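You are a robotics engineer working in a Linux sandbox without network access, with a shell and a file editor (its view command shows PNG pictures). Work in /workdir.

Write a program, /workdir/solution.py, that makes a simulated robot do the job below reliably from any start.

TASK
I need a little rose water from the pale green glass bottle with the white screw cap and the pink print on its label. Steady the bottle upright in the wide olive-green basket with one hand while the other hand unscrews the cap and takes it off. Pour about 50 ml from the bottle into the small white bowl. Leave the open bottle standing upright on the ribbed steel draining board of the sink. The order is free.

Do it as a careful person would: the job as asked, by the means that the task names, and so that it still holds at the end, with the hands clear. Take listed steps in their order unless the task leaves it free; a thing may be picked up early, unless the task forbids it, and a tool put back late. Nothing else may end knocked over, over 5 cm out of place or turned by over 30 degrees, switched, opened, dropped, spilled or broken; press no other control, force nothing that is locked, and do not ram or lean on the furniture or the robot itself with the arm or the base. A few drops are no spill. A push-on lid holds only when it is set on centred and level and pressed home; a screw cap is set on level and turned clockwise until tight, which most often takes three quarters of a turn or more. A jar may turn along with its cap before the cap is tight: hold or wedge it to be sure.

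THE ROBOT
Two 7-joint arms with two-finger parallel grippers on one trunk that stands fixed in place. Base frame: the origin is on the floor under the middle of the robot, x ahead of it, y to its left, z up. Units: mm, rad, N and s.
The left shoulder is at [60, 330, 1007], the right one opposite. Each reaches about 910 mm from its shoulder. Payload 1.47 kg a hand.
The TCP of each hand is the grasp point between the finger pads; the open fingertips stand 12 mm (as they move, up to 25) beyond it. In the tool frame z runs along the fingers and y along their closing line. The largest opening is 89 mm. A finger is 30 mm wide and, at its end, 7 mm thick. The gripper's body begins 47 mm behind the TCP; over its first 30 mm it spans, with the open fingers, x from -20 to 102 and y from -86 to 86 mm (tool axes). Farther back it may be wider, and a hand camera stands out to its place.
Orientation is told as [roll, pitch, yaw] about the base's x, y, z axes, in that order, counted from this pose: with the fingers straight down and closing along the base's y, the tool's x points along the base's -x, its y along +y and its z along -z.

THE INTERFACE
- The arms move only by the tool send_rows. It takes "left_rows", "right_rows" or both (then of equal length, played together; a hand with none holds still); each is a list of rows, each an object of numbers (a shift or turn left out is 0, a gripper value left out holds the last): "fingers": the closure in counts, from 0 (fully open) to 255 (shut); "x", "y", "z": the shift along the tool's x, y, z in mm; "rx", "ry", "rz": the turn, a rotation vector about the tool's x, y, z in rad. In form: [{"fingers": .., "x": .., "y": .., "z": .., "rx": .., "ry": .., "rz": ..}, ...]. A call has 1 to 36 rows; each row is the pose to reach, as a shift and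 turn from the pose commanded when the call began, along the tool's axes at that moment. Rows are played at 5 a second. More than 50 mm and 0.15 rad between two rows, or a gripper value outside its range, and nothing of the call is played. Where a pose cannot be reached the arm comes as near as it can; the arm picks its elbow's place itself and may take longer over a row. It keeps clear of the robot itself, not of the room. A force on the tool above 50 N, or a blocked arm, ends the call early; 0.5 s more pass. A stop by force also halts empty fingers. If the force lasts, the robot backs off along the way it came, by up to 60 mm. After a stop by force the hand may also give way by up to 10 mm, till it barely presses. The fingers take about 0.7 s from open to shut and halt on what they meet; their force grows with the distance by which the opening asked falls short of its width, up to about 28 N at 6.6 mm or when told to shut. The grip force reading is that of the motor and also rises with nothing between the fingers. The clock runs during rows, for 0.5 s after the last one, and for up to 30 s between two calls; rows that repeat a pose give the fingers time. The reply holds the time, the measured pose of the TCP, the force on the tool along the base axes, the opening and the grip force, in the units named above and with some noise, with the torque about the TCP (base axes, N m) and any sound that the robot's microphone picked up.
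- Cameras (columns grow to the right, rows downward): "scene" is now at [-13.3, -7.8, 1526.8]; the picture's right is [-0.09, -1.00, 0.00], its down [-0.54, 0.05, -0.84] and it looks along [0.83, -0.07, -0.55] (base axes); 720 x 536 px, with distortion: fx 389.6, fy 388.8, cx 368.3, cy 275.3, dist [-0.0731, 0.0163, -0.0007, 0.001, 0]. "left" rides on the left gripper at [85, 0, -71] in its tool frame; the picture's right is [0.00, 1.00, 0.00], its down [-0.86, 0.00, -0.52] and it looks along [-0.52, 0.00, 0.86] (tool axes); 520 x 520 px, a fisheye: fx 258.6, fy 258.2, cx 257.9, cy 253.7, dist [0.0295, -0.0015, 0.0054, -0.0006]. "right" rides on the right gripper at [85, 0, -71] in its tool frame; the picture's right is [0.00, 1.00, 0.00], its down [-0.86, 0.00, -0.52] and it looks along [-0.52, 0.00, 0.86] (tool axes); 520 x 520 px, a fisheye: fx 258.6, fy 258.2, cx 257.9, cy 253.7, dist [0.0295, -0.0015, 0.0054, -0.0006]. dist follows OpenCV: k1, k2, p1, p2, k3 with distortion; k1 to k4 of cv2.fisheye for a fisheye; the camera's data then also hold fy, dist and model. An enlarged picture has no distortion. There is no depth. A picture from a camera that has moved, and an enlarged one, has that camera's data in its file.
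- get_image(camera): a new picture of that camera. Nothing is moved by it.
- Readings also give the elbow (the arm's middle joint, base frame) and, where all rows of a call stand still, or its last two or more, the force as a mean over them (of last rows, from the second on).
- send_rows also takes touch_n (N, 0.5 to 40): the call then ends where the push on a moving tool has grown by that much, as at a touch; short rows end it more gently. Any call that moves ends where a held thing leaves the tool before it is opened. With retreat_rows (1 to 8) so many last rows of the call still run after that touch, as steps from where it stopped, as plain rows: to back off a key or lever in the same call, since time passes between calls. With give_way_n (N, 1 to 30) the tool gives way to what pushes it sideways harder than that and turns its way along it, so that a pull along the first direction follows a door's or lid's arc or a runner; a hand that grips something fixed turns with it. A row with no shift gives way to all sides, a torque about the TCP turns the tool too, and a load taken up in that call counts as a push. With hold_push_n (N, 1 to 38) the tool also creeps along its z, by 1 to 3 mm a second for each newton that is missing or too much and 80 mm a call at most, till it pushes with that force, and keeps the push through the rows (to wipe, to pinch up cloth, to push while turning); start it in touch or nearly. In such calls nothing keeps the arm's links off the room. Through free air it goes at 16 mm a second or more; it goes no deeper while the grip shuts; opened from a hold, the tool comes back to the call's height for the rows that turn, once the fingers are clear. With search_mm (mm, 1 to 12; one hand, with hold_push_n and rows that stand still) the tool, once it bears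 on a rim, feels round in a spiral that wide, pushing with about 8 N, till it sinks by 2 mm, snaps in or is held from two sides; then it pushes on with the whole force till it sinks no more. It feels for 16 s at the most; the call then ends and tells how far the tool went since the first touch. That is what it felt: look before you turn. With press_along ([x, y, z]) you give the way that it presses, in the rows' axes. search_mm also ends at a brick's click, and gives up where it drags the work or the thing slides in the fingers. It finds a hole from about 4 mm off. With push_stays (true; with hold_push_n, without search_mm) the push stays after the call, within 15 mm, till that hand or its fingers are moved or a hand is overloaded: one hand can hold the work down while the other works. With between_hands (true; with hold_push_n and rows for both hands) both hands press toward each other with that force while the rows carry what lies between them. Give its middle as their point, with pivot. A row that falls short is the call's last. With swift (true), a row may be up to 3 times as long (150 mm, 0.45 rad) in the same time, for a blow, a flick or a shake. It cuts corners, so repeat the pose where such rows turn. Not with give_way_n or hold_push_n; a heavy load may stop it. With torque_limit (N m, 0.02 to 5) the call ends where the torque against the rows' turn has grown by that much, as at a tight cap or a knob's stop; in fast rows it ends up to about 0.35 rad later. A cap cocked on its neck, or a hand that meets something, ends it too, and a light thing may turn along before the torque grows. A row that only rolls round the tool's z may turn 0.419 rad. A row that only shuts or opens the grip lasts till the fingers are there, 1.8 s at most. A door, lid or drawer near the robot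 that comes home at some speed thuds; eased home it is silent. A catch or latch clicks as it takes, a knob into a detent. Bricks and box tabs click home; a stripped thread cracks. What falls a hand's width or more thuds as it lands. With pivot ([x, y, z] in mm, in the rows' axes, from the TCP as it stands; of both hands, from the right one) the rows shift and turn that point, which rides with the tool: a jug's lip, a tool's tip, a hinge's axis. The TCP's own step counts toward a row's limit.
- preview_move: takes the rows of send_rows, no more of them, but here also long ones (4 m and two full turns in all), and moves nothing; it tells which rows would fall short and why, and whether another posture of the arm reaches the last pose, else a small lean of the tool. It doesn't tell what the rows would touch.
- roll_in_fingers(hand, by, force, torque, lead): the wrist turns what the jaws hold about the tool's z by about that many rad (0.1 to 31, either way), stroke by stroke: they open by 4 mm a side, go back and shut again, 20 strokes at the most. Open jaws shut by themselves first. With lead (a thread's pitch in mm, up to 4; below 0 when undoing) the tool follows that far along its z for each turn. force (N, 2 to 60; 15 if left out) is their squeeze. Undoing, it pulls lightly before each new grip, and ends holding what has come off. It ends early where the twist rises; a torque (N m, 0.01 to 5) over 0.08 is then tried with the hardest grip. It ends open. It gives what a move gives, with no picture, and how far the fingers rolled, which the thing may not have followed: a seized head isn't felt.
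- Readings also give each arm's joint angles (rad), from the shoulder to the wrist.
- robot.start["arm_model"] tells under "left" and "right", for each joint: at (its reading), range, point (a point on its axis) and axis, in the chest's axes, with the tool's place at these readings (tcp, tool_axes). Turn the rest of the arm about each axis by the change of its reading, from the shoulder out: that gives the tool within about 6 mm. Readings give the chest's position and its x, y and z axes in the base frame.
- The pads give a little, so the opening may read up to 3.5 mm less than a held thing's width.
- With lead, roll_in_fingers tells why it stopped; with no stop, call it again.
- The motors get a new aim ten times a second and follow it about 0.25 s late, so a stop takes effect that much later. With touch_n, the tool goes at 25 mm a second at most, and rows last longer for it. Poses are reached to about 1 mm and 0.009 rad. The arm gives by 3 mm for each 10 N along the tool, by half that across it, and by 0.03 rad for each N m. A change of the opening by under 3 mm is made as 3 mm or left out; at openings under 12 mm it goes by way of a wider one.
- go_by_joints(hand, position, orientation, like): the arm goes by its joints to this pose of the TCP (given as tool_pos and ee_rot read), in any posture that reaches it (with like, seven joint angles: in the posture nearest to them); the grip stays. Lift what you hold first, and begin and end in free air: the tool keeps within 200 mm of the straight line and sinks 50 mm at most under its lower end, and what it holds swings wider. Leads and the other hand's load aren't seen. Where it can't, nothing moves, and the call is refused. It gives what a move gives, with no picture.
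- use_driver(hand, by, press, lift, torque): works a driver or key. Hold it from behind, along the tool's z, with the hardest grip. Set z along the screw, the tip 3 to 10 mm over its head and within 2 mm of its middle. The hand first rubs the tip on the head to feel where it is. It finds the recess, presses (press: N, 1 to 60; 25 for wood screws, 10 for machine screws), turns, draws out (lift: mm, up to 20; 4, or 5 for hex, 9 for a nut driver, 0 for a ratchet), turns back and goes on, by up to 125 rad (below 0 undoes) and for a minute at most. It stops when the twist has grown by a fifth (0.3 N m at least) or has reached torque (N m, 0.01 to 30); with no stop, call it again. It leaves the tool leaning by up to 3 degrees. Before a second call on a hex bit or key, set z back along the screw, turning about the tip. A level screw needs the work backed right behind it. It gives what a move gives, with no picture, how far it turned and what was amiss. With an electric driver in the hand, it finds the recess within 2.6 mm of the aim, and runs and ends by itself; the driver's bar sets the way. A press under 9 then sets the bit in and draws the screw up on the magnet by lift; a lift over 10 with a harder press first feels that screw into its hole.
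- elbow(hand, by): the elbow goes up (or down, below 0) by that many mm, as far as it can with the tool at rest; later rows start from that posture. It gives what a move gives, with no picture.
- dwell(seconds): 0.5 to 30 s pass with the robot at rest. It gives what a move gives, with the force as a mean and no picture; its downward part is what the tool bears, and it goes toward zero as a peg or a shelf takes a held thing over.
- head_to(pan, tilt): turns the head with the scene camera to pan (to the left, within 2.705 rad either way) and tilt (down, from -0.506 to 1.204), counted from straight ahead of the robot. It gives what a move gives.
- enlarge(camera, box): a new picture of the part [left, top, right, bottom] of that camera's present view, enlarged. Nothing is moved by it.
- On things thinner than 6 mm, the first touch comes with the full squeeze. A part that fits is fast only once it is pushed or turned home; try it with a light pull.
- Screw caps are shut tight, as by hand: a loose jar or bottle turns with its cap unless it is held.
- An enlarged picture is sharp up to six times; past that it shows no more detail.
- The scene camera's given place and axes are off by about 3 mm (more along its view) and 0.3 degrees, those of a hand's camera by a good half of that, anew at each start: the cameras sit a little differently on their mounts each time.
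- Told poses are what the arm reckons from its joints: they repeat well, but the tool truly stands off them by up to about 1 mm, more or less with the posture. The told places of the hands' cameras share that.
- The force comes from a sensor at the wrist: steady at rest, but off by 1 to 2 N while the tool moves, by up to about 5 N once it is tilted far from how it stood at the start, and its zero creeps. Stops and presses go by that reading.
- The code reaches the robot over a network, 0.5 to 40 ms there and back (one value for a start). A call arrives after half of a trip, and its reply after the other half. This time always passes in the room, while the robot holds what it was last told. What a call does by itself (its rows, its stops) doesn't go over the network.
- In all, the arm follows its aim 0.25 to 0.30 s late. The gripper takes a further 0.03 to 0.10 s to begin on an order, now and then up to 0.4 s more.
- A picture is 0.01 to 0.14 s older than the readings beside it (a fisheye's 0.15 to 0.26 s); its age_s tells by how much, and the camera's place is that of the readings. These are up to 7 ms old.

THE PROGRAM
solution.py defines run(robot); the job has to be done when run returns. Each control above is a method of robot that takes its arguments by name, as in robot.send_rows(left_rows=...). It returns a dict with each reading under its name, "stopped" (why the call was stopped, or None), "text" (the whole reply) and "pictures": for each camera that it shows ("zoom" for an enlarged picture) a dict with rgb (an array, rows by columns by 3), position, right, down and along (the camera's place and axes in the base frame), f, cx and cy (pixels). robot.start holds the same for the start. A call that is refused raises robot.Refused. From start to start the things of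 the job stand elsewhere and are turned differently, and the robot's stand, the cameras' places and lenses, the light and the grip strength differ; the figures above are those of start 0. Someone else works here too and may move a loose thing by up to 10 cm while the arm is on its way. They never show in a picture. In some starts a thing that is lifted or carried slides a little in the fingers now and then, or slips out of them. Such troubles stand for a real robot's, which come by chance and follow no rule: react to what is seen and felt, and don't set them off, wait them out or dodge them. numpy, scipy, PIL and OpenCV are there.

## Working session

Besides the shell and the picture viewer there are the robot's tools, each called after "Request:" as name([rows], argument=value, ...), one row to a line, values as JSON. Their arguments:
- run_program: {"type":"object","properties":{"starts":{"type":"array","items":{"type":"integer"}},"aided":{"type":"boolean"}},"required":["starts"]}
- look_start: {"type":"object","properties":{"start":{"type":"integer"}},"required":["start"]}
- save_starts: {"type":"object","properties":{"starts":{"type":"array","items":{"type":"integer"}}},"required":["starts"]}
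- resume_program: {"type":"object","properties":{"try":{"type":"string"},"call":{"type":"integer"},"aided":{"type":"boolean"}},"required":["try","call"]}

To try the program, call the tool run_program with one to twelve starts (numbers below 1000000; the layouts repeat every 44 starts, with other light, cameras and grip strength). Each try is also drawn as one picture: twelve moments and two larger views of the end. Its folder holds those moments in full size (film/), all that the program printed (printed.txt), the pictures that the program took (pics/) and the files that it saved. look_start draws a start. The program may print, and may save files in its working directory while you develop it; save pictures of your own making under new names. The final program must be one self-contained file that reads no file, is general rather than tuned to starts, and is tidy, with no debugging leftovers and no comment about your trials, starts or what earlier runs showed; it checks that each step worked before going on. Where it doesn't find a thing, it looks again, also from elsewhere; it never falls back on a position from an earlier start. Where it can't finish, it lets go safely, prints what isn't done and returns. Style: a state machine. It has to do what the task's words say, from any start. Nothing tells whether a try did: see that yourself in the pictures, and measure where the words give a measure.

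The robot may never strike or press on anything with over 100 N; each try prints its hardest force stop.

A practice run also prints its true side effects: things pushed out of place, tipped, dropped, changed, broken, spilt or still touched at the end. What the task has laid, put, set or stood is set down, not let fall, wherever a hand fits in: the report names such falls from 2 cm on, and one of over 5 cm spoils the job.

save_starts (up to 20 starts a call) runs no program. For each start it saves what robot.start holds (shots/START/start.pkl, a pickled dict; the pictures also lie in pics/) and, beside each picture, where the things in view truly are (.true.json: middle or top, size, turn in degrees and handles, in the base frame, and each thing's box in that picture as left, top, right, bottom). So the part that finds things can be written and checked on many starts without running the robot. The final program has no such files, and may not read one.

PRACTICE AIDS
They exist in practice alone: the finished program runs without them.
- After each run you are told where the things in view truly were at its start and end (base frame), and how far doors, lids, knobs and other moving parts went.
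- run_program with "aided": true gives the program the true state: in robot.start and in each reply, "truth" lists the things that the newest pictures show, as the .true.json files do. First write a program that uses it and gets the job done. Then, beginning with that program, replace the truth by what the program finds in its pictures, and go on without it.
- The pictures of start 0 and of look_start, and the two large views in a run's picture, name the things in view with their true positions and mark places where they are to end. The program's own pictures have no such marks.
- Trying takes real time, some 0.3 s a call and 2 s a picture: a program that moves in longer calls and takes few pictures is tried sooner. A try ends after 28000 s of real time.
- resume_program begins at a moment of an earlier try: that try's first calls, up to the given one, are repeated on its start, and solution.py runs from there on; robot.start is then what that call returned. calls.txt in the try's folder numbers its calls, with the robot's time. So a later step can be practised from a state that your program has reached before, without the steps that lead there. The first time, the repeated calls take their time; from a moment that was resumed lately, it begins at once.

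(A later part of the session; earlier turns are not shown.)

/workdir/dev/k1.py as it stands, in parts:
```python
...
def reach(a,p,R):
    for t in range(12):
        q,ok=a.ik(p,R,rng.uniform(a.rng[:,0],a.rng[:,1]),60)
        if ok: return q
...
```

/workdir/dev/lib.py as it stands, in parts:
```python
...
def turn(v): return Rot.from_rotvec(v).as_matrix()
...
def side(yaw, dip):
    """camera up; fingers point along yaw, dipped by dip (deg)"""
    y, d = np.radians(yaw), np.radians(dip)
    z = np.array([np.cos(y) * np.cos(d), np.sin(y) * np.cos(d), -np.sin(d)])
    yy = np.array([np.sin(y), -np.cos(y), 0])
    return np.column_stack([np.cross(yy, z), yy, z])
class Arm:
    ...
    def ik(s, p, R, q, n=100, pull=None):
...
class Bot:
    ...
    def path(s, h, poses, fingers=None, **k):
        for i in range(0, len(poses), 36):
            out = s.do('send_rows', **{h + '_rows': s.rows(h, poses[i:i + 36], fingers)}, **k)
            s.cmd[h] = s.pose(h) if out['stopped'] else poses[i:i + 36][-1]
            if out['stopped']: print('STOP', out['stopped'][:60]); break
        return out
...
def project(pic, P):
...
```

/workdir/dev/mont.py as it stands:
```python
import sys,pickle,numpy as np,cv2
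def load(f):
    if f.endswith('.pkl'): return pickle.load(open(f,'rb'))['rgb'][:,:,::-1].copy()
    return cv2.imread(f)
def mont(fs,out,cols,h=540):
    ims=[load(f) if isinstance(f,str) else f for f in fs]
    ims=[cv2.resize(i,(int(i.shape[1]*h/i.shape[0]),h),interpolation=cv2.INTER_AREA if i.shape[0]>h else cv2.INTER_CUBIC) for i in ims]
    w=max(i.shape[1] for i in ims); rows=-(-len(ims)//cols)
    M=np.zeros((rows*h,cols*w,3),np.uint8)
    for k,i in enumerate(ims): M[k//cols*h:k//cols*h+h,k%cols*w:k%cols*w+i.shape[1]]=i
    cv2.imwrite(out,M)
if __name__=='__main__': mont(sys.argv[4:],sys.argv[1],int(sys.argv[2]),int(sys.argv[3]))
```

Request:
resume_program(try="runs/009_start0", call=276, aided=true)

```text
start 0: the program ran to its end; ended at 451 s after 5 calls; force stops 0; side effects: bottle rose water tipped; bottle rose water is still touched; bottle rose water/cap is still touched; picture: runs/012_start0/film.png
truly, at the start (base frame, mm): bottle of rose water middle [760.0, -60.0, 1018.0], turned -90.0 degrees; white bowl middle [727.0, 260.0, 920.0], turned 134.0 degrees; draining board top [740.0, -200.0, 890.0], turned -90.0 degrees; lid middle [760.0, -60.0, 1137.0], turned -90.0 degrees
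truly, at the end (base frame, mm): bottle of rose water middle [644.0, 378.0, 993.0], turned -13.0 degrees; white bowl middle [727.0, 260.0, 920.0], turned 134.0 degrees; draining board top [740.0, -200.0, 890.0], turned -90.0 degrees; lid middle [701.0, 48.0, 1098.0], turned -125.0 degrees; teapot lid middle [755.0, 493.0, 927.0], turned -90.0 degrees; china teapot middle [754.0, 498.0, 868.0], turned 100.0 degrees; herb basket middle [760.0, -60.0, 929.0], turned -90.0 degrees; detergent drawer middle [667.0, 194.0, 763.0], slid to 0.0 (shut 0.0, open 160.0); minute timer middle [626.0, 385.0, 690.0], turned to 0.0 degrees (shut 0.0, open 300.0); back right burner knob middle [626.0, 470.0, 690.0], turned to 0.0 degrees (shut 0.0, open 160.0); steel kettle middle [952.0, 499.0, 905.0], turned 75.0 degrees; front right burner knob middle [626.0, 540.0, 690.0], turned to 0.0 degrees (shut 0.0, open 160.0); tumbler middle [999.0, -74.0, 963.0], turned -40.0 degrees; programme dial middle [596.0, -10.0, 765.0], turned to 0.0 degrees (shut 0.0, open 120.0); tumbler middle [999.0, -152.0, 963.0], turned -26.0 degrees; front left burner knob middle [626.0, 620.0, 690.0], turned to 0.0 degrees (shut 0.0, open 160.0)
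truly, parts that move: detergent drawer slides from 0 (shut) to 160 (open) mm: 0 at the start, 0 to 0 on the way, 0 at the end; minute timer turns from 0 (shut) to 300 (open) degrees: 0 at the start, 0 to 0 on the way, 0 at the end; back right burner knob turns from 0 (shut) to 160 (open) degrees: 0 at the start, 0 to 0 on the way, 0 at the end; front right burner knob turns from 0 (shut) to 160 (open) degrees: 0 at the start, 0 to 0 on the way, 0 at the end; programme dial turns from 0 (shut) to 120 (open) degrees: 0 at the start, 0 to 0 on the way, 0 at the end; front left burner knob turns from 0 (shut) to 160 (open) degrees: 0 at the start, 0 to 0 on the way, 0 at the end; washer power key slides from 0 (shut) to 3 (open) mm: -0 at the start, -0 to -0 on the way, -0 at the end
447.7 {'name': 'bottle of rose water', 'centre': [644.0, 378.0, 993.0], 'size': [68.0, 68.0, 248.0], 'yaw': -13.0, 'tilt': 80, 'foot_top_z': [933.0, 1054.0]}
 447.7 l [643.5, 376.8, 994.0] F [0.5, 0.3, -8.5] [0.6, 0.24, -8.5] T [-0.33, 0.0, 0.02] w 65.2 22.8 q [0.14, 0.52, 0.23, 1.63, 1.86, -1.03, -2.86] 
hand tilt 85.03369969047435
451.4 {'name': 'bottle of rose water', 'centre': [644.0, 378.0, 993.0], 'size': [68.0, 68.0, 248.0], 'yaw': -13.0, 'tilt': 80, 'foot_top_z': [933.0, 1054.0]}
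```

```bash
cd /workdir/runs/011_start0; python3 - <<'E'
import sys; sys.path.insert(0,'../../dev')
from mont import *
ims=[load(f+'.pkl') for f in ('z92','z93','z94','z95','z96','zend')]; print(ims[0].shape)
h=ims[0].shape[0]
mont([i[int(h*.38):int(h*.82),int(h*.18):int(h*.82)] for i in ims],'../../pics/a.png',3,360)
E
```

```text
(520, 520, 3)
```

View /workdir/pics/a.png

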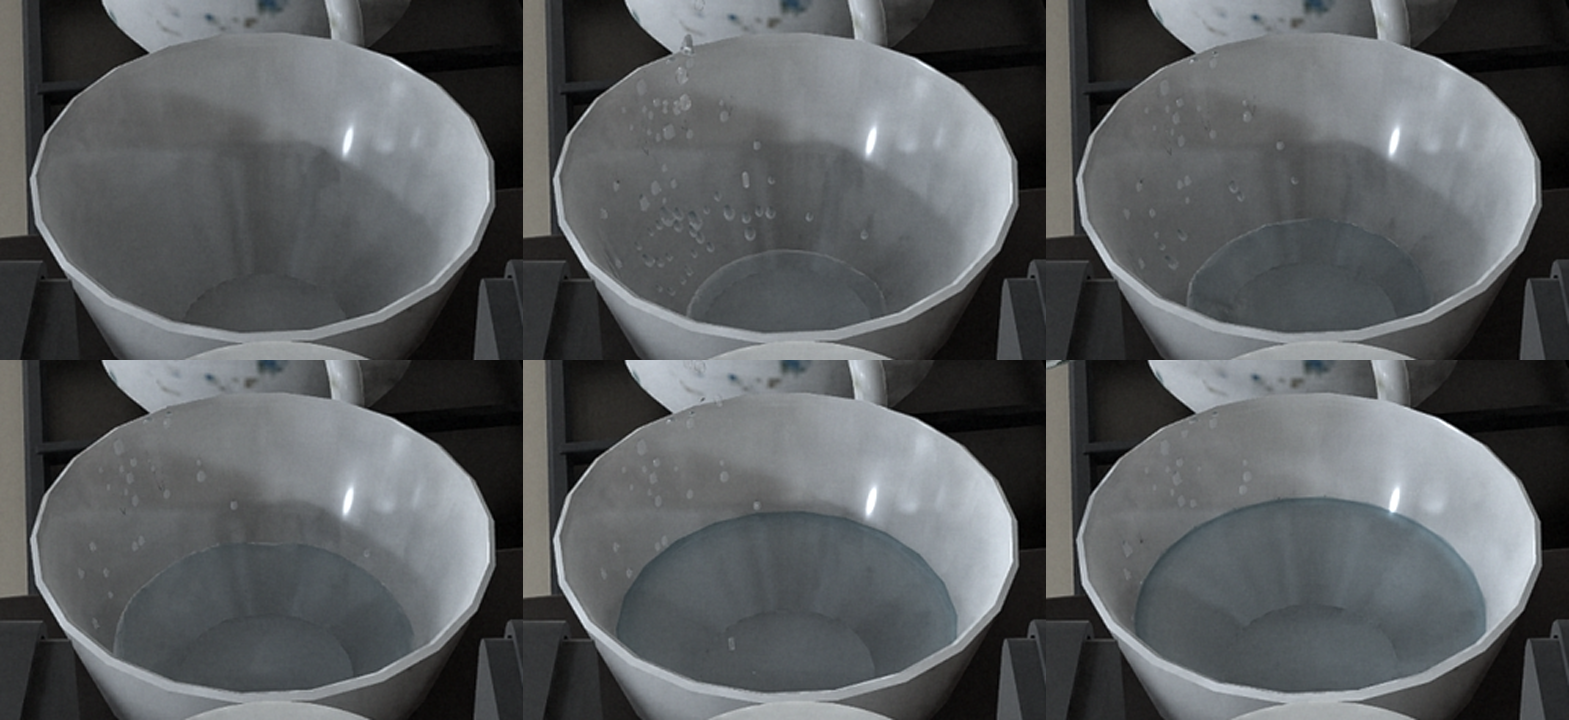

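```bash
cd /workdir/runs/011_start0; python3 - <<'E'
import sys; sys.path.insert(0,'../../dev')
from mont import *
from lib import *
ims=[]
for f in ('z93','z95','../008_start0/z94'):
    p=pickle.load(open(f+'.pkl','rb')); im=load(f+'.pkl')
    for z in (900,951,1005):
        u=project(p,[727,260,z])[0]; cv2.circle(im,tuple(int(x) for x in u),3,(0,0,255),-1)
    ims.append(im[40:440,60:460])
mont(ims,'../../pics/a.png',3,520)
E
```

```text
(no output)
```

View /workdir/pics/a.png

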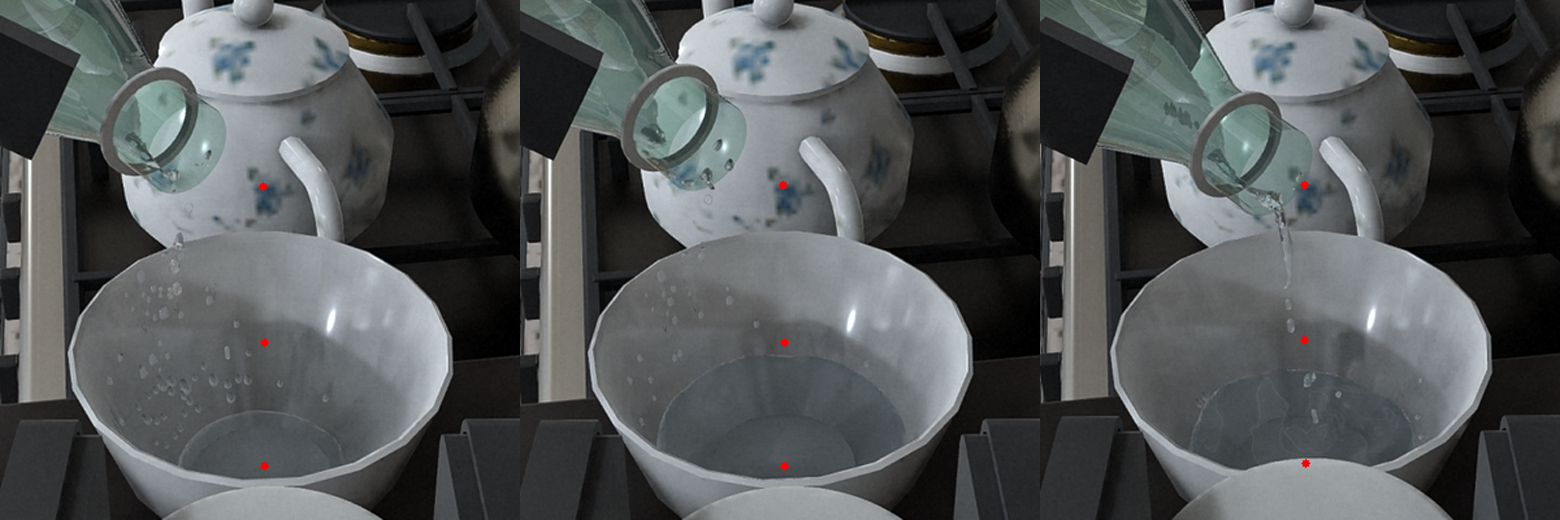

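```bash
cd /workdir/dev; cat > k3.py <<'E'
from lib import *
st=pickle.load(open('../shots/0/start.pkl','rb'))
L,Rr=Arm(st,'left'),Arm(st,'right')
def hand_pts():
    P=[]
    for x,y,z in [(15,48,18),(15,55,-20),(8,82,-62),(24,50,-48),(38,48,-150),(38,38,-185),(45,45,-250)]:
        P+=[(a*x,b*y,z) for a in(-1,1) for b in(-1,1)]
    P+=[(-56,b*17,z) for b in(-1,1) for z in(-82,-118)]+[(x,b*17,z) for b in(-1,1) for x,z in((109,-85),(93,-63),(72,-75))]
    return np.array(P,float)
R0=side(0,14); ax=R0.T@Z; foot=np.array([0,0,3.])-112*ax; lip=foot+248*ax
e1=np.array([0,1.,0]); e2=np.cross(ax,e1)
B=np.array([foot+h*ax+r*(np.cos(a)*e1+np.sin(a)*e2) for h,r in((0,34),(35,34),(70,34),(105,34),(140,34),(175,25),(210,14),(248,14)) for a in np.arange(16)*np.pi/8])
PT=np.vstack([hand_pts(),B])
def floor(P,C,W):
    f=np.where(P[:,0]>C[0]-160-25,890,0.)
    f=np.where(np.hypot(*(P[:,:2]-C).T)<150+15,968,f)
    f=np.where(np.hypot(*(P[:,:2]-W).T)<55+12,np.maximum(f,951),f)
    f=np.where((P[:,1]>C[1]+400)&(P[:,0]>C[0]-160),np.where(P[:,0]>C[0]+90,990,940),f)
    return f
def pose(C,W,psi,th):
    d=np.array([np.cos(np.radians(psi+90)),np.sin(np.radians(psi+90)),0])
    R=turn(np.radians(th)*np.cross(Z,d))@side(psi,14)
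    p=np.array([*W,0])-R@lip; P=p+PT@R.T
    z=(floor(P,C,W)+14-P[:,2]).max()
    return p+[0,0,z],R,z
for C,W in [((810,-60),(949,206)),((810,-110),(980,130)),((810,-10),(980,315)),((810,-10),(980,215)),((760,-60),(727,260)),((710,-110),(602,160)),((710,-10),(600,315)),((760,-60),(800,170))]:
    C=np.array(C);W=np.array(W); print(C,W)
    for psi in(-35,-45,-55,-65,-75):
        q=np.array([0.09,0.86,0.62,1.58,0.07,-0.51,-0.5]); oks=[];zs=[]
        for th in (0,20,40,60,70,80,90,100):
            p,R,z=pose(C,W,psi,th); q,ok=L.ik(p,R,q,200); oks.append(int(ok)); zs.append(int(z))
        print('  ',psi,oks,zs,q.round(2))
E
python3 k3.py
```

```text
[810 -60] [949 206]
   -35 [0, 1, 0, 0, 0, 0, 0, 0] [1213, 1209, 1192, 1135, 1098, 1058, 1030, 1010] [-0.25  1.05  0.8   1.08  1.57  0.5   3.02]
   -45 [0, 0, 1, 1, 1, 1, 1, 1] [1213, 1209, 1187, 1135, 1098, 1058, 1030, 1002] [-0.5   1.39  1.39  1.14  0.53  0.43 -0.13]
   -55 [0, 0, 0, 1, 1, 1, 1, 1] [1213, 1209, 1180, 1135, 1098, 1058, 1016, 992] [-0.51  1.45  1.39  1.01  0.36  0.73 -0.01]
   -65 [0, 0, 0, 0, 0, 1, 1, 1] [1213, 1209, 1115, 1126, 1089, 1048, 1006, 992] [-0.34  1.55  1.5   0.57  0.13  1.16  0.13]
   -75 [0, 0, 0, 0, 0, 0, 0, 0] [1213, 1209, 1115, 1057, 1036, 1018, 999, 992] [-0.42  1.58  1.61  0.61  0.    1.34  0.17]
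[ 810 -110] [980 130]
   -35 [0, 0, 0, 0, 1, 1, 1, 1] [1213, 1209, 1193, 1135, 1098, 1061, 1037, 1010] [-0.02  1.5   1.47  0.6   0.27  0.27  0.03]
   -45 [0, 0, 0, 0, 1, 1, 1, 1] [1213, 1209, 1193, 1135, 1098, 1058, 1037, 1010] [-0.13  1.49  1.45  0.67  0.25  0.5   0.07]
   -55 [0, 0, 0, 0, 0, 0, 0, 0] [1213, 1209, 1187, 1135, 1098, 1058, 1030, 1002] [-0.02  1.56  1.61  0.31  0.    0.91  0.16]
   -65 [0, 0, 0, 0, 0, 0, 0, 0] [1213, 1209, 1180, 1135, 1098, 1058, 1016, 992] [-0.03  1.57  1.61  0.21  0.    1.18  0.16]
   -75 [0, 0, 0, 0, 0, 0, 0, 0] [1213, 1209, 1115, 1117, 1089, 1048, 1006, 992] [-0.16  1.58  1.61  0.35  0.    1.33  0.17]
[810 -10] [980 315]
   -35 [0, 0, 1, 0, 0, 0, 0, 0] [1213, 1209, 1115, 1126, 1098, 1058, 1016, 992] [-0.13  1.61  2.95  0.2   1.64 -0.84  3.02]
   -45 [0, 0, 0, 1, 1, 1, 0, 0] [1213, 1209, 1115, 1117, 1096, 1058, 1016, 992] [-0.05  1.58  1.43 -0.02  0.19  1.1   0.15]
   -55 [0, 0, 0, 0, 0, 0, 0, 0] [1213, 1209, 1115, 1063, 1066, 1037, 1006, 992] [-0.4   1.58  1.61  0.5   0.    1.1   0.16]
   -65 [0, 0, 0, 0, 0, 0, 0, 0] [1213, 1209, 1115, 1063, 1045, 1024, 1002, 992] [-0.51  1.58  1.61  0.59  0.    1.27  0.17]
   -75 [0, 0, 0, 0, 0, 0, 0, 0] [1213, 1209, 1115, 1076, 1070, 1024, 1002, 992] [-0.53  1.58  1.62  0.55  0.    1.49  0.18]
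[810 -10] [980 215]
   -35 [0, 0, 0, 1, 0, 0, 0, 0] [1213, 1209, 1193, 1135, 1098, 1061, 1064, 1043] [-3.02 -0.98  3.02  0.28  3.02 -0.85 -2.86]
   -45 [0, 0, 0, 1, 1, 0, 0, 0] [1213, 1209, 1193, 1135, 1098, 1061, 1037, 1010] [ 0.13  1.56  1.38 -0.02  0.22  0.96  0.17]
   -55 [0, 0, 0, 0, 0, 0, 1, 0] [1213, 1209, 1193, 1135, 1098, 1058, 1030, 1010] [-0.2   1.55  1.6   0.4   0.01  1.    0.18]
   -65 [0, 0, 0, 0, 0, 0, 0, 0] [1213, 1209, 1192, 1135, 1098, 1058, 1030, 1007] [-0.27  1.56  1.61  0.42  0.    1.2   0.18]
   -75 [0, 0, 0, 0, 0, 0, 0, 0] [1213, 1209, 1180, 1133, 1096, 1055, 1013, 992] [-0.37  1.58  1.61  0.5   0.    1.38  0.17]
[760 -60] [727 260]
   -35 [1, 1, 1, 1, 1, 1, 1, 1] [1213, 1209, 1115, 1057, 1024, 1006, 986, 980] [-1.14  1.59  1.48  2.32 -0.37 -0.34  0.46]
   -45 [1, 1, 1, 1, 1, 1, 1, 1] [1213, 1209, 1115, 1057, 1024, 1006, 986, 980] [-1.27  1.69  1.53  2.29 -0.34  0.    0.39]
   -55 [1, 1, 1, 1, 1, 1, 1, 1] [1213, 1209, 1115, 1039, 1024, 1012, 986, 980] [-1.34  1.73  1.57  2.21 -0.26  0.34  0.32]
   -65 [1, 1, 1, 1, 1, 1, 1, 1] [1213, 1209, 1115, 1039, 1024, 1012, 1002, 990] [-1.35  1.71  1.61  2.08 -0.17  0.65  0.29]
   -75 [1, 1, 1, 1, 1, 1, 1, 1] [1213, 1209, 1115, 1039, 1024, 1012, 1002, 992] [-1.3   1.69  1.63  1.89 -0.11  0.97  0.25]
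[ 710 -110] [602 160]
   -35 [1, 1, 1, 1, 1, 1, 1, 1] [1213, 1209, 1115, 1023, 1013, 986, 982, 980] [-0.85  1.14  1.28  2.61 -0.47 -0.98  0.84]
   -45 [1, 1, 1, 1, 1, 1, 1, 1] [1213, 1209, 1113, 1023, 1013, 986, 982, 980] [-1.12  1.39  1.36  2.65 -0.61 -0.58  0.73]
   -55 [1, 1, 1, 1, 1, 1, 1, 1] [1213, 1209, 1113, 1023, 1013, 986, 982, 980] [-1.34  1.64  1.42  2.65 -0.57 -0.13  0.58]
   -65 [1, 1, 1, 1, 1, 1, 1, 1] [1213, 1209, 1113, 1031, 1013, 986, 982, 980] [-1.46  1.74  1.49  2.59 -0.37  0.25  0.4 ]
   -75 [1, 1, 1, 1, 1, 1, 1, 1] [1213, 1209, 1113, 1031, 1013, 986, 982, 980] [-1.48  1.75  1.53  2.46 -0.24  0.58  0.31]
[710 -10] [600 315]
   -35 [1, 1, 1, 1, 1, 1, 1, 1] [1213, 1209, 1114, 1023, 1013, 986, 982, 980] [-1.54  1.38  1.28  2.67 -1.06 -0.44  1.09]
   -45 [1, 1, 1, 1, 1, 1, 1, 1] [1213, 1209, 1113, 1023, 1013, 986, 982, 980] [-1.79  1.74  1.42  2.7  -0.6   0.12  0.57]
   -55 [1, 1, 1, 1, 1, 1, 1, 1] [1213, 1209, 1113, 1023, 1013, 986, 982, 980] [-1.86  1.78  1.49  2.61 -0.36  0.46  0.4 ]
   -65 [1, 1, 1, 1, 1, 1, 1, 1] [1213, 1209, 1113, 1023, 1013, 986, 982, 980] [-1.84  1.76  1.54  2.46 -0.22  0.77  0.31]
   -75 [1, 1, 1, 1, 1, 1, 1, 1] [1213, 1209, 1113, 1031, 1013, 986, 982, 980] [-1.77  1.72  1.57  2.28 -0.12  1.05  0.25]
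[760 -60] [800 170]
   -35 [1, 1, 1, 1, 1, 1, 1, 1] [1213, 1219, 1193, 1135, 1098, 1061, 1037, 1016] [-0.75  1.54  1.58  1.96 -0.09 -0.36  0.29]
   -45 [1, 1, 1, 1, 1, 1, 1, 1] [1213, 1219, 1193, 1135, 1098, 1058, 1030, 1010] [-0.87  1.59  1.6   1.98 -0.13 -0.08  0.29]
   -55 [1, 1, 1, 1, 1, 1, 1, 1] [1213, 1219, 1192, 1133, 1096, 1056, 1030, 1007] [-0.95  1.63  1.62  1.92 -0.15  0.23  0.29]
   -65 [1, 1, 1, 1, 1, 1, 1, 1] [1213, 1215, 1180, 1082, 1055, 1025, 999, 992] [-0.98  1.67  1.63  1.81 -0.13  0.55  0.25]
   -75 [1, 1, 1, 1, 1, 1, 1, 1] [1213, 1209, 1115, 1057, 1036, 1018, 999, 992] [-0.94  1.68  1.65  1.62 -0.11  0.88  0.24]
```

```bash
mkdir -p /workdir/src; cd /workdir; cat > src/00_head.py <<'E'
"""Pour about 50 ml of rose water into the white bowl and leave the bottle on the draining board.

The left hand steadies the bottle in the basket while the right hand turns the cap off from the
side, stroke by stroke, and lays it on the board. The left hand pours, watched by the right
hand's camera, and stands the bottle back in the basket, because the board is beyond its reach.
The right hand carries it on from there. Units: mm, N, s and ml; angles in degrees unless noted.
"""
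import warnings
from collections import namedtuple

import cv2
import numpy as np
from scipy import ndimage
from scipy.spatial.transform import Rotation

UP = np.array([0.0, 0.0, 1.0])

# The bottle; heights count from its foot.
BOTTLE_RADIUS = 34.0
BOTTLE_OUTLINE = np.array([(0, 34), (35, 34), (70, 34), (105, 34), (140, 34), (160, 31), (185, 22),
                           (211, 13), (248, 13)], float)
LIP_HEIGHT = 248.0
CAP_BOTTOM, CAP_TOP, CAP_RADIUS = 235.0, 251.0, 16.0

# The basket and the bowl; heights count from the worktop.
BASKET_RADIUS, BASKET_HEIGHT, BASKET_FLOOR = 150.0, 78.0, 4.0
BOWL_RADIUS, BOWL_HEIGHT = 55.0, 61.0
WORKTOP_GUESS = 900.0

# The grasps. A hand comes from the side with its camera up and its fingers dipping a little.
BODY_GRIP_HEIGHT, BODY_GRIP_DIP, BODY_GRIP_SHORT = 112.0, 14.0, 3.0
CAP_GRIP_HEIGHT, CAP_GRIP_DIP, CAP_GRIP_SHORT = 255.0, 30.0, 9.0
OPEN, ROUND_CAP, SHUT = 0, 125, 255

# The pour.
WANTED_ML = 50.0
NEWTON_PER_ML = 0.00981

SHOULDER = {"left": np.array([60.0, 330.0, 1007.0]), "right": np.array([60.0, -330.0, 1007.0])}
CAMERA_IN_TOOL, CAMERA_DIP = np.array([85.0, 0.0, -71.0]), 31.2


class Failed(Exception):
    """A step that could not be done."""


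# ---------------------------------------------------------------------------------------------
# Geometry
# ---------------------------------------------------------------------------------------------

Pose = namedtuple("Pose", "p R")
FINGERS_DOWN = np.diag([-1.0, 1.0, -1.0])


def unit(v):
    return np.asarray(v, float) / np.linalg.norm(v)


def turn(rotvec):
    return Rotation.from_rotvec(rotvec).as_matrix()


def rotvec(R):
    return Rotation.from_matrix(R).as_rotvec()


def heading(yaw):
    return np.array([np.cos(np.radians(yaw)), np.sin(np.radians(yaw)), 0.0])


def yaw_of(v):
    return float(np.degrees(np.arctan2(v[1], v[0])))


def apart(a, b):
    """The level distance between two points."""
    return float(np.hypot(a[0] - b[0], a[1] - b[1]))


def at_height(p, z):
    return np.array([p[0], p[1], z])


def from_side(yaw, dip):
    """Tool axes with the camera up and the fingers pointing along yaw, dip below the level."""
    z = np.cos(np.radians(dip)) * heading(yaw) - np.sin(np.radians(dip)) * UP
    y = heading(yaw - 90)
    return np.column_stack([np.cross(y, z), y, z])


def shifted(pose, back=0.0, up=0.0):
    return Pose(pose.p - back * pose.R[:, 2] + up * UP, pose.R)


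def blend(a, b, t):
    return Pose(a.p + t * (b.p - a.p), turn(t * rotvec(b.R @ a.R.T)) @ a.R)


def reach_to_spare(hand, pose):
    """How much farther the wrist could go from the shoulder with the tool at this pose."""
    wrist = pose.R.T @ (pose.p - SHOULDER[hand]) - [0, 0, 247]
    return 649 - np.hypot(wrist[2], np.hypot(wrist[0], wrist[1]) - 76)


class Bottle(namedtuple("Bottle", "foot axis")):
    """Where the bottle is, in the base frame or in the frame of the hand that holds it."""

    def at(self, height):
        return self.foot + height * self.axis

    @property
    def tilt(self):
        return float(np.degrees(np.arccos(np.clip(self.axis[2], -1, 1))))

    def in_tool(self, pose):
        return Bottle(pose.R.T @ (self.foot - pose.p), pose.R.T @ self.axis)

    def in_base(self, pose):
        return Bottle(pose.p + pose.R @ self.foot, pose.R @ self.axis)

    def skin(self):
        """Points all over the glass."""
        u = unit(np.cross(self.axis, [0.3, 1.0, 0.1]))
        v = np.cross(self.axis, u)
        angles = np.arange(16) * np.pi / 8
        ring = np.outer(np.cos(angles), u) + np.outer(np.sin(angles), v)
        return np.vstack([self.at(h) + r * ring for h, r in BOTTLE_OUTLINE])


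HAND_CORNERS = np.array(
    [(sx * x, sy * y, z) for sx in (-1, 1) for sy in (-1, 1) for x, y, z in
     [(15, 48, 18), (15, 55, -20), (8, 82, -62), (24, 50, -48), (38, 48, -150), (45, 45, -250)]]
    + [(x, sy * 17, z) for sy in (-1, 1) for x, z in
       [(-56, -82), (-56, -118), (109, -85), (93, -63), (72, -75)]], float)
E
cat > src/30_hand.py <<'E'


# ---------------------------------------------------------------------------------------------
# The robot
# ---------------------------------------------------------------------------------------------

class Body:
    """The robot's controls, with its newest readings."""

    def __init__(self, robot):
        self.robot = robot
        self.readings = robot.start

    def call(self, control, **arguments):
        reply = getattr(self.robot, control)(**arguments)
        if "left_tool_pos" in reply:
            self.readings = reply
        return reply

    def view(self, camera):
        return View(self.call("get_image", camera=camera)["pictures"][camera])

    def close_up(self, camera, wide, point, radius):
        """An enlarged view of what lies within radius of a point, given a wide view from there."""
        u, v = wide.project(point)
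        half = radius * wide.f / np.linalg.norm(point - wide.position)
        rows, columns = wide.shape
        box = np.clip([u - half, v - half, u + half, v + half], 0, [columns, rows, columns, rows])
        if min(box[2] - box[0], box[3] - box[1]) < half:
            return None
        reply = self.call("enlarge", camera=camera, box=[int(round(side)) for side in box])
        return View(reply["pictures"]["zoom"])


class Hand:
    """One arm, moved by poses in the base frame."""

    def __init__(self, body, name):
        self.body, self.name = body, name
        self.aim = self.pose

    def reading(self, what):
        return self.body.readings[f"{self.name}_{what}"]

    @property
    def pose(self):
        R = Rotation.from_euler("xyz", self.reading("ee_rot")).as_matrix() @ FINGERS_DOWN
        return Pose(np.array(self.reading("tool_pos"), float), R)

    @property
    def opening(self):
        return self.reading("grip_width")

    def play(self, poses, fingers=None, **options):
        """Goes through the poses, one a row. Tells whether the last one was reached."""
        for first in range(0, len(poses), 36):
            part = poses[first:first + 36]
            rows = []
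            for pose in part:
                step = np.r_[self.aim.R.T @ (pose.p - self.aim.p), rotvec(self.aim.R.T @ pose.R)]
                rows.append(dict(zip(("x", "y", "z", "rx", "ry", "rz"), map(float, step))))
                if fingers is not None:
                    rows[-1]["fingers"] = fingers
            stopped = self.body.call("send_rows", **{self.name + "_rows": rows}, **options)["stopped"]
            now, self.aim = self.pose, part[-1]
            if stopped or (np.linalg.norm(now.p - self.aim.p) > 7
                           or np.linalg.norm(rotvec(now.R @ self.aim.R.T)) > 0.05):
                self.aim = now
                return False
        return True

    def move(self, *stations, step=35.0, swing=0.11, **options):
        """Goes through the stations in straight lines, easing in and out."""
        stations = [self.aim, *stations]
        lengths = [max(np.linalg.norm(b.p - a.p) / step, np.linalg.norm(rotvec(b.R @ a.R.T)) / swing, 1e-6)
                   for a, b in zip(stations, stations[1:])]
        marks = np.r_[0, np.cumsum(lengths)]
        count = int(np.ceil(marks[-1])) + (2 if marks[-1] > 1 else 0)
        speed = np.minimum(1, np.minimum(np.arange(count) + 1, np.arange(count)[::-1] + 1) / 3)
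        poses = []
        for mark in np.cumsum(speed) / speed.sum() * marks[-1]:
            i = min(np.searchsorted(marks, mark, side="right"), len(lengths)) - 1
            poses.append(blend(stations[i], stations[i + 1], (mark - marks[i]) / lengths[i]))
        return self.play(poses, **options)

    def go(self, *stations, **options):
        """A move that has to arrive."""
        if not self.move(*stations, **options) and not self.move(stations[-1], **options):
            raise Failed(f"the {self.name} hand did not get to {stations[-1].p.round()}")

    def swing_to(self, pose, posture):
        with warnings.catch_warnings():
            warnings.simplefilter("ignore")
            angles = Rotation.from_matrix(pose.R @ FINGERS_DOWN).as_euler("xyz")
        self.body.call("go_by_joints", hand=self.name, position=pose.p.tolist(),
                       orientation=angles.tolist(), like=list(posture))
        self.aim = pose if np.linalg.norm(self.pose.p - pose.p) < 4 else self.pose

    def grip(self, fingers):
        self.body.call("send_rows", **{self.name + "_rows": [{"fingers": fingers}]})

    def force(self, seconds=0.5):
        """The mean force on the tool at rest."""
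        self.body.call("dwell", seconds=seconds)
        return np.array(self.reading("mean force"))
E
cat > src/10_view.py <<'E'


# ---------------------------------------------------------------------------------------------
# Pictures
# ---------------------------------------------------------------------------------------------

class View:
    """A picture with its camera."""

    def __init__(self, picture):
        self.rgb = np.asarray(picture["rgb"], np.float32)
        self.shape = self.rgb.shape[:2]
        self.position = np.array(picture["position"], float)
        self.axes = Rotation.from_matrix([picture["right"], picture["down"], picture["along"]]).as_matrix()
        self.f = picture["f"]
        self.focal = np.array([self.f, picture.get("fy", self.f)])
        self.centre = np.array([picture["cx"], picture["cy"]])
        self.dist = np.array(picture.get("dist", np.zeros(5)), float)
        self.fisheye = picture.get("model") == "fisheye"

    def project(self, points):
        """The pixels [column, row] of points in the base frame."""
        x, y, z = np.moveaxis((np.asarray(points, float) - self.position) @ self.axes.T, -1, 0)
        if self.fisheye:
            r = np.hypot(x, y) + 1e-9
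            angle = np.arctan2(r, z)
            scale = angle * np.polyval([*self.dist[::-1], 1], angle ** 2) / r
            u, v = x * scale, y * scale
        else:
            k1, k2, p1, p2, k3 = self.dist
            x, y = x / np.maximum(z, 1), y / np.maximum(z, 1)
            r2 = np.minimum(x * x + y * y, 4)
            scale = np.polyval([k3, k2, k1, 1], r2)
            u = x * scale + 2 * p1 * x * y + p2 * (r2 + 2 * x * x)
            v = y * scale + p1 * (r2 + 2 * y * y) + 2 * p2 * x * y
        return np.stack([u, v], -1) * self.focal + self.centre

    def on_level(self, pixels, z):
        """Where the rays through the pixels meet the height z."""
        plain = ((np.reshape(pixels, (-1, 1, 2)) - self.centre) / self.focal).astype(float)
        undistort = cv2.fisheye.undistortPoints if self.fisheye else cv2.undistortPoints
        plain = undistort(plain, np.eye(3), self.dist)[:, 0]
        rays = np.c_[plain, np.ones(len(plain))] @ self.axes
        return self.position + rays * ((z - self.position[2]) / rays[:, 2:])

    def sample(self, image, pixels):
        """The values of an image of this view at the pixels; NaN beyond its borders."""
        return ndimage.map_coordinates(image, [pixels[..., 1], pixels[..., 0]], order=1, cval=np.nan)
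E
cat > dev/job_truth.py <<'E'


READY = {"left": (Pose(np.array([470.0, 400.0, 1140.0]), from_side(-20, 14)), [-0.9, 0.0, 0.7, 2.5, 0.0, -0.7, -0.5]),
         "right": (Pose(np.array([450.0, -400.0, 1220.0]), from_side(15, 25)), [0.3, -0.9, -0.3, 2.5, 0.0, 0.3, -0.3])}
import pickle
def run(robot):
    body = Body(robot); L, Rt = Hand(body, 'left'), Hand(body, 'right')
    T = {}; n = [0]
    call = body.call
    def logged(control, **k):
        o = call(control, **k)
        for t in o.get('truth', []): T[t['name']] = t
        if o.get('stopped'): print('   stop', o['time_s'], o['stopped'][:90])
        extra = [l for l in o['text'].split('\n') if not l.startswith(('left_', 'right_', 'time_s', 'chest', 'head', 'stopped', 'truth'))]
        if extra and control not in ('get_image', 'enlarge'): print('   text', extra[:3])
        if control in ('get_image', 'enlarge'):
            n[0] += 1
            pic = list(o['pictures'].values())[0]
            pickle.dump(dict(pic, truth={t['name']: t for t in o.get('truth', [])}, allt=dict(T), left=tuple(L.pose), rightp=tuple(Rt.pose), t=o['time_s']), open('%s_%s%s.pkl' % (tag[0], k['camera'], '_z%d' % n[0] if control == 'enlarge' else ''), 'wb'))
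        return o
    body.call = logged; tag = ['x']
    def view(cam, t): tag[0] = t; return body.view(cam)
    def rep(h, t): print(t, body.readings['time_s'], h.name[0], h.pose.p, 'F', h.reading('contact_force'), 'w', h.opening, h.reading('grasp_force'), 'q', np.round(h.reading('joint angles'), 1).tolist())
    def tb(): return Bottle(np.array(T['bottle of rose water']['centre']) - 124 * UP, UP)
    def tw(): return np.array(T['white bowl']['centre'])
    def inhand(h, t):
        b = T['bottle of rose water']; print('  inhand', t, (h.pose.R.T @ (b['centre'] - h.pose.p)).round(1), 'tilt', b['tilt'], 'w', h.opening, h.reading('grasp_force'), 'bowl', tw())
    for h in (Rt, L): h.swing_to(*READY[h.name]); rep(h, 'ready')
    body.call('head_to', pan=0.0, tilt=0.58)
    sc = view('scene', 'a0'); b = tb(); C = b.foot.copy(); top = 890
    body.close_up('scene', sc, b.at(125), 170); body.close_up('scene', sc, tw(), 130); body.close_up('scene', sc, at_height(C + [0, -260, 0], 890), 230)
    view('left', 'a0'); view('right', 'a0')
    def take(h, yaw, t):
        R = from_side(yaw, BODY_GRIP_DIP)
        for back, up in ((150, 60), (75, 20)):
            b = tb(); g = Pose(b.at(BODY_GRIP_HEIGHT) - BODY_GRIP_SHORT * R[:, 2], R)
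            h.go(shifted(g, back, up)); view(h.name, '%s%d' % (t, back)); print(t, back, tb().foot)
        b = tb(); g = Pose(b.at(BODY_GRIP_HEIGHT) - BODY_GRIP_SHORT * R[:, 2], R)
        h.move(g, step=12, touch_n=5); f = h.force(); h.grip(SHUT); rep(h, 'gripped')
        return b.in_tool(h.pose), f
    held, tare = take(L, yaw_of(C - SHOULDER['left']) - 8, 'b')
    b = tb(); mid = yaw_of(b.foot - SHOULDER['right'])
    def cap(yaw, up=0):
        R = from_side(yaw, CAP_GRIP_DIP); return Pose(b.at(CAP_GRIP_HEIGHT + up) - CAP_GRIP_SHORT * R[:, 2], R)
    half = max(a for a in range(15, 36) if a == 15 or reach_to_spare('right', cap(mid + a)) > 14); print('half', half, mid)
    Rt.go(shifted(cap(mid + half), 110), fingers=OPEN); view('right', 'c0'); view('scene', 'c0'); b = tb()
    Rt.go(shifted(cap(mid - half), 70)); view('right', 'c1'); b = tb(); print('cap', T['lid']['centre'])
    Rt.move(cap(mid - half), step=12, touch_n=5, fingers=ROUND_CAP); view('right', 'c2')
    rise = 0
    for k in range(14):
        Rt.grip(SHUT); f0 = Rt.reading('contact_force')
        Rt.play([cap(mid + a * half, rise + (a + 1) * half / 75) for a in np.linspace(-1, 1, 12)[1:]]); rise += half / 37.5 * 0.8
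        f1 = Rt.reading('contact_force')
        free = Rt.move(cap(mid + half, rise + 12), step=3, touch_n=4)
        print('stroke', k, f0, f1, Rt.opening, free, np.round(Rt.reading('joint angles'), 1).tolist())
        if free: break
        Rt.move(cap(mid + half, rise)); Rt.grip(ROUND_CAP)
        Rt.play([cap(mid + a * half, rise) for a in np.linspace(1, -1, 10)[1:]])
    Rt.go(cap(mid + half, 45)); view('right', 'c3'); rep(Rt, 'cap off')
    R = from_side(10, CAP_GRIP_DIP); spot = at_height(C + [20, -330, 0], top)
    over = Pose(spot + (CAP_GRIP_HEIGHT - CAP_BOTTOM) * UP - CAP_GRIP_SHORT * R[:, 2], R)
    Rt.go(shifted(over, 0, 270), shifted(over, 0, 20)); view('right', 'd0'); rep(Rt, 'over')
    Rt.move(shifted(over, 0, -8), step=2, touch_n=3); rep(Rt, 'cap down'); Rt.grip(100); Rt.go(shifted(Rt.aim, 0, 30), shifted(over, 100, 200), fingers=None); Rt.grip(OPEN)
    view('right', 'd1'); print('lid', T['lid'])
    # pour
    held = tb().in_tool(L.pose)
    L.go(shifted(L.aim, 0, 100), step=20); w = L.force() - tare; print('weight', w)
    W = tw()
    def floor(P):
        f = np.where(P[:, 0] > C[0] - 185, top, 0.)
        f = np.where(np.hypot(*(P - C)[:, :2].T) < BASKET_RADIUS + 15, top + BASKET_HEIGHT, f)
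        f = np.where(np.hypot(*(P - W)[:, :2].T) < BOWL_RADIUS + 12, np.maximum(f, top + BOWL_HEIGHT), f)
        return np.where((P[:, 1] > C[1] + 400) & (P[:, 0] > C[0] - 160), np.where(P[:, 0] > C[0] + 90, top + 100, top + 50), f)
    def pour(yaw, tilt):
        d = heading(yaw + 90); R = turn(np.radians(tilt) * np.cross(UP, d)) @ from_side(yaw, BODY_GRIP_DIP)
        Rm = turn(np.radians(max(tilt, 60)) * np.cross(UP, d)) @ from_side(yaw, BODY_GRIP_DIP)
        p = at_height(W + 3 * d - Rm @ held.at(LIP_HEIGHT), 0)
        P = p + np.vstack([HAND_CORNERS, held.skin()]) @ R.T
        f = floor(P) if tilt > 60 else np.maximum(floor(P), top + BASKET_HEIGHT + 8)
        z = max((f + 14 - P[:, 2]).max(), top + BOWL_HEIGHT + 42 - (R @ held.at(LIP_HEIGHT))[2])
        return Pose(p + z * UP, R)
    def cost(yaw):
        spare = min(reach_to_spare('left', pour(yaw, t)) for t in (0, 60, 80, 100))
        return held.in_base(pour(yaw, 88)).at(LIP_HEIGHT)[2] + 5 * max(0, 25 - spare) + 0.5 * abs(yaw + 48)
    yaw = min(range(-70, -30, 3), key=cost); print('pour yaw', yaw, cost(yaw), [reach_to_spare('left', pour(yaw, t)).round() for t in (0, 60, 80, 100)])
    L.go(Pose(at_height(pour(yaw, 0).p, L.aim.p[2]), pour(yaw, 0).R), step=25); rep(L, 'beside')
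    L.go(*[pour(yaw, t) for t in range(10, 61, 10)], step=20, swing=0.08); rep(L, 'tilt60')
    def watch():
        best = None
        for az in range(40, 100, 5):
            for far in (230, 260, 300, 340):
                eye = at_height(W - far * heading(az), top + 385); R = from_side(min(az, (az + yaw_of(eye - SHOULDER['right'])) / 2), 22)
                pose = Pose(eye - R @ CAMERA_IN_TOOL, R)
                c = abs(az - (yaw + 90 + 50)) + 0.1 * far + 5 * max(0, 30 - reach_to_spare('right', pose)) + max(0, pose.p[0] - C[0] - 70)
                if best is None or c < best[0]: best = c, pose, az, far
        print('watch', best[0], best[2:]); return best[1]
    wp = watch(); Rt.go(Pose(at_height(Rt.aim.p, wp.p[2] + 30), Rt.aim.R), wp); rep(Rt, 'watch')
    wide = view('right', 'e60'); inhand(L, 60); W = tw(); body.close_up('right', wide, W + 15 * UP, 75)
    poured = 0; tilt = 60; f_start = None
    while poured < 45 and tilt < 115:
        tilt += 1 if poured > 3 or tilt >= 84 else 2
        L.move(pour(yaw, tilt)); t0 = body.readings['time_s']
        f = [L.force()[2], L.force()[2]]
        if tilt in (70, 80): wide = view('right', 'e%d' % tilt); inhand(L, tilt); body.close_up('right', wide, W + 15 * UP, 75)
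        if f[1] - f[0] > 0.025 or poured > 3:
            while f[-1] - f[-2] > 0.015 or len(f) < 4:
                if poured + (f[-1] - f[0]) / NEWTON_PER_ML > 45: break
                f.append(L.force()[2])
            poured += (f[-1] - f[0] + 1.0 * (f[1] - f[0])) / NEWTON_PER_ML
            tag[0] = 'p%d' % tilt; body.close_up('right', wide, W + 15 * UP, 75)
        if tilt > 78 or poured: print('  tilt', tilt, f, round(poured))
    view('right', 'e90'); inhand(L, tilt)
    L.move(pour(yaw, tilt - 8)); print('after', [L.force()[2] for i in range(2)]); tag[0] = 'q0'; body.close_up('right', wide, W + 15 * UP, 75)
    L.move(pour(yaw, 60)); wide = view('right', 'q1'); body.close_up('right', wide, W + 15 * UP, 75); inhand(L, 60)
    Rg = from_side(yaw_of(C - SHOULDER['right']) + 8, BODY_GRIP_DIP)
    Rt.go(shifted(Pose(C + 112 * UP, Rg), 260, 110))
    L.go(*[pour(yaw, t) for t in range(50, -1, -10)], step=20, swing=0.08)
    R = from_side(yaw_of(C - SHOULDER['left']) - 8, BODY_GRIP_DIP); down = Pose(C - R @ held.foot, R)
    L.go(shifted(L.aim, 0, 10), shifted(down, 0, 100), shifted(down, 0, 30), step=25); view('right', 'f0'); inhand(L, 'over basket'); print('weight', L.force() - tare)
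    L.move(shifted(down, 0, -20), step=3, touch_n=5); rep(L, 'down'); print(L.force() - tare, L.pose.p - down.p)
    L.grip(OPEN); L.go(shifted(L.aim, 75, 25), shifted(L.aim, 220, 110)); view('left', 'f1'); print(T['bottle of rose water'])
    held, tare = take(Rt, yaw_of(C - SHOULDER['right']) + 8, 'g')
    Rt.go(shifted(Rt.aim, 0, 100), step=20); print('weight', Rt.force() - tare)
    R = from_side(10, BODY_GRIP_DIP); down = Pose(at_height(C + [-67, -250, 0], top) - R @ held.foot, R)
    Rt.go(shifted(down, 0, 104), shifted(down, 0, 30), step=25); view('left', 'h0'); view('scene', 'h0'); inhand(Rt, 'over board')
    Rt.move(shifted(down, 0, -20), step=3, touch_n=5); rep(Rt, 'down'); print(Rt.force() - tare, Rt.pose.p - down.p)
    Rt.grip(OPEN); Rt.go(shifted(Rt.aim, 75, 25), shifted(Rt.aim, 180, 110)); view('right', 'h1'); print(T['bottle of rose water'])
    L.go(READY['left'][0]); sc = view('scene', 'i0'); body.close_up('scene', sc, W, 90)
E
cat src/00_head.py src/10_view.py src/30_hand.py dev/job_truth.py > solution.py
```

```text
(no output)
```

Request:
run_program(starts=[4], aided=true)

```text
start 4: the program crashed; ended at 7 s after 4 calls; force stops 0; side effects: none; picture: runs/013_start4/film.png
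truly, at the start (base frame, mm): bottle of rose water middle [810.0, -60.0, 1018.0], turned -90.0 degrees; white bowl middle [949.0, 206.0, 920.0], turned 104.0 degrees; draining board top [790.0, -200.0, 890.0], turned -90.0 degrees
truly, at the end (base frame, mm): bottle of rose water middle [810.0, -60.0, 1018.0], turned -90.0 degrees; white bowl middle [949.0, 206.0, 920.0], turned 104.0 degrees; draining board top [790.0, -200.0, 890.0], turned -90.0 degrees; teapot lid middle [805.0, 493.0, 927.0], turned -90.0 degrees; china teapot middle [804.0, 498.0, 868.0], turned 100.0 degrees
ready 3.0 r [ 450.  -400.4 1220.1] F [-0.2, 0.5, 0.7] w 88.9 0.2 q [0.3, -1.0, -0.5, 2.6, -0.0, 0.5, -0.5]
ready 5.6 l [ 469.8  399.7 1139.8] F [0.1, 0.1, 0.0] w 88.9 0.0 q [0.3, -0.9, -0.5, 2.7, 1.2, 0.2, -1.6]
Traceback (most recent call last):
  File "solution.py", line 317, in run
    sc = view('scene', 'a0'); b = tb(); C = b.foot.copy(); top = 890
  File "solution.py", line 309, in view
    def view(cam, t): tag[0] = t; return body.view(cam)
                                         ~~~~~~~~~^^^^^
  File "solution.py", line 203, in view
    return View(self.call("get_image", camera=camera)["pictures"][camera])
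                ~~~~~~~~~^^^^^^^^^^^^^^^^^^^^^^^^^^^^
  File "solution.py", line 306, in logged
    pickle.dump(dict(pic, truth={t['name']: t for t in o.get('truth', [])}, allt=dict(T), left=tuple(L.pose), rightp=tuple(Rt.pose), t=o['time_s']), open('%s_%s%s.pkl' % (tag[0], k['camera'], '_z%d' % n[0] if control == 'enlarge' else ''), 'wb'))
                                                                                                                                       ~^^^^^^^^^^
KeyError: 'time_s'
```

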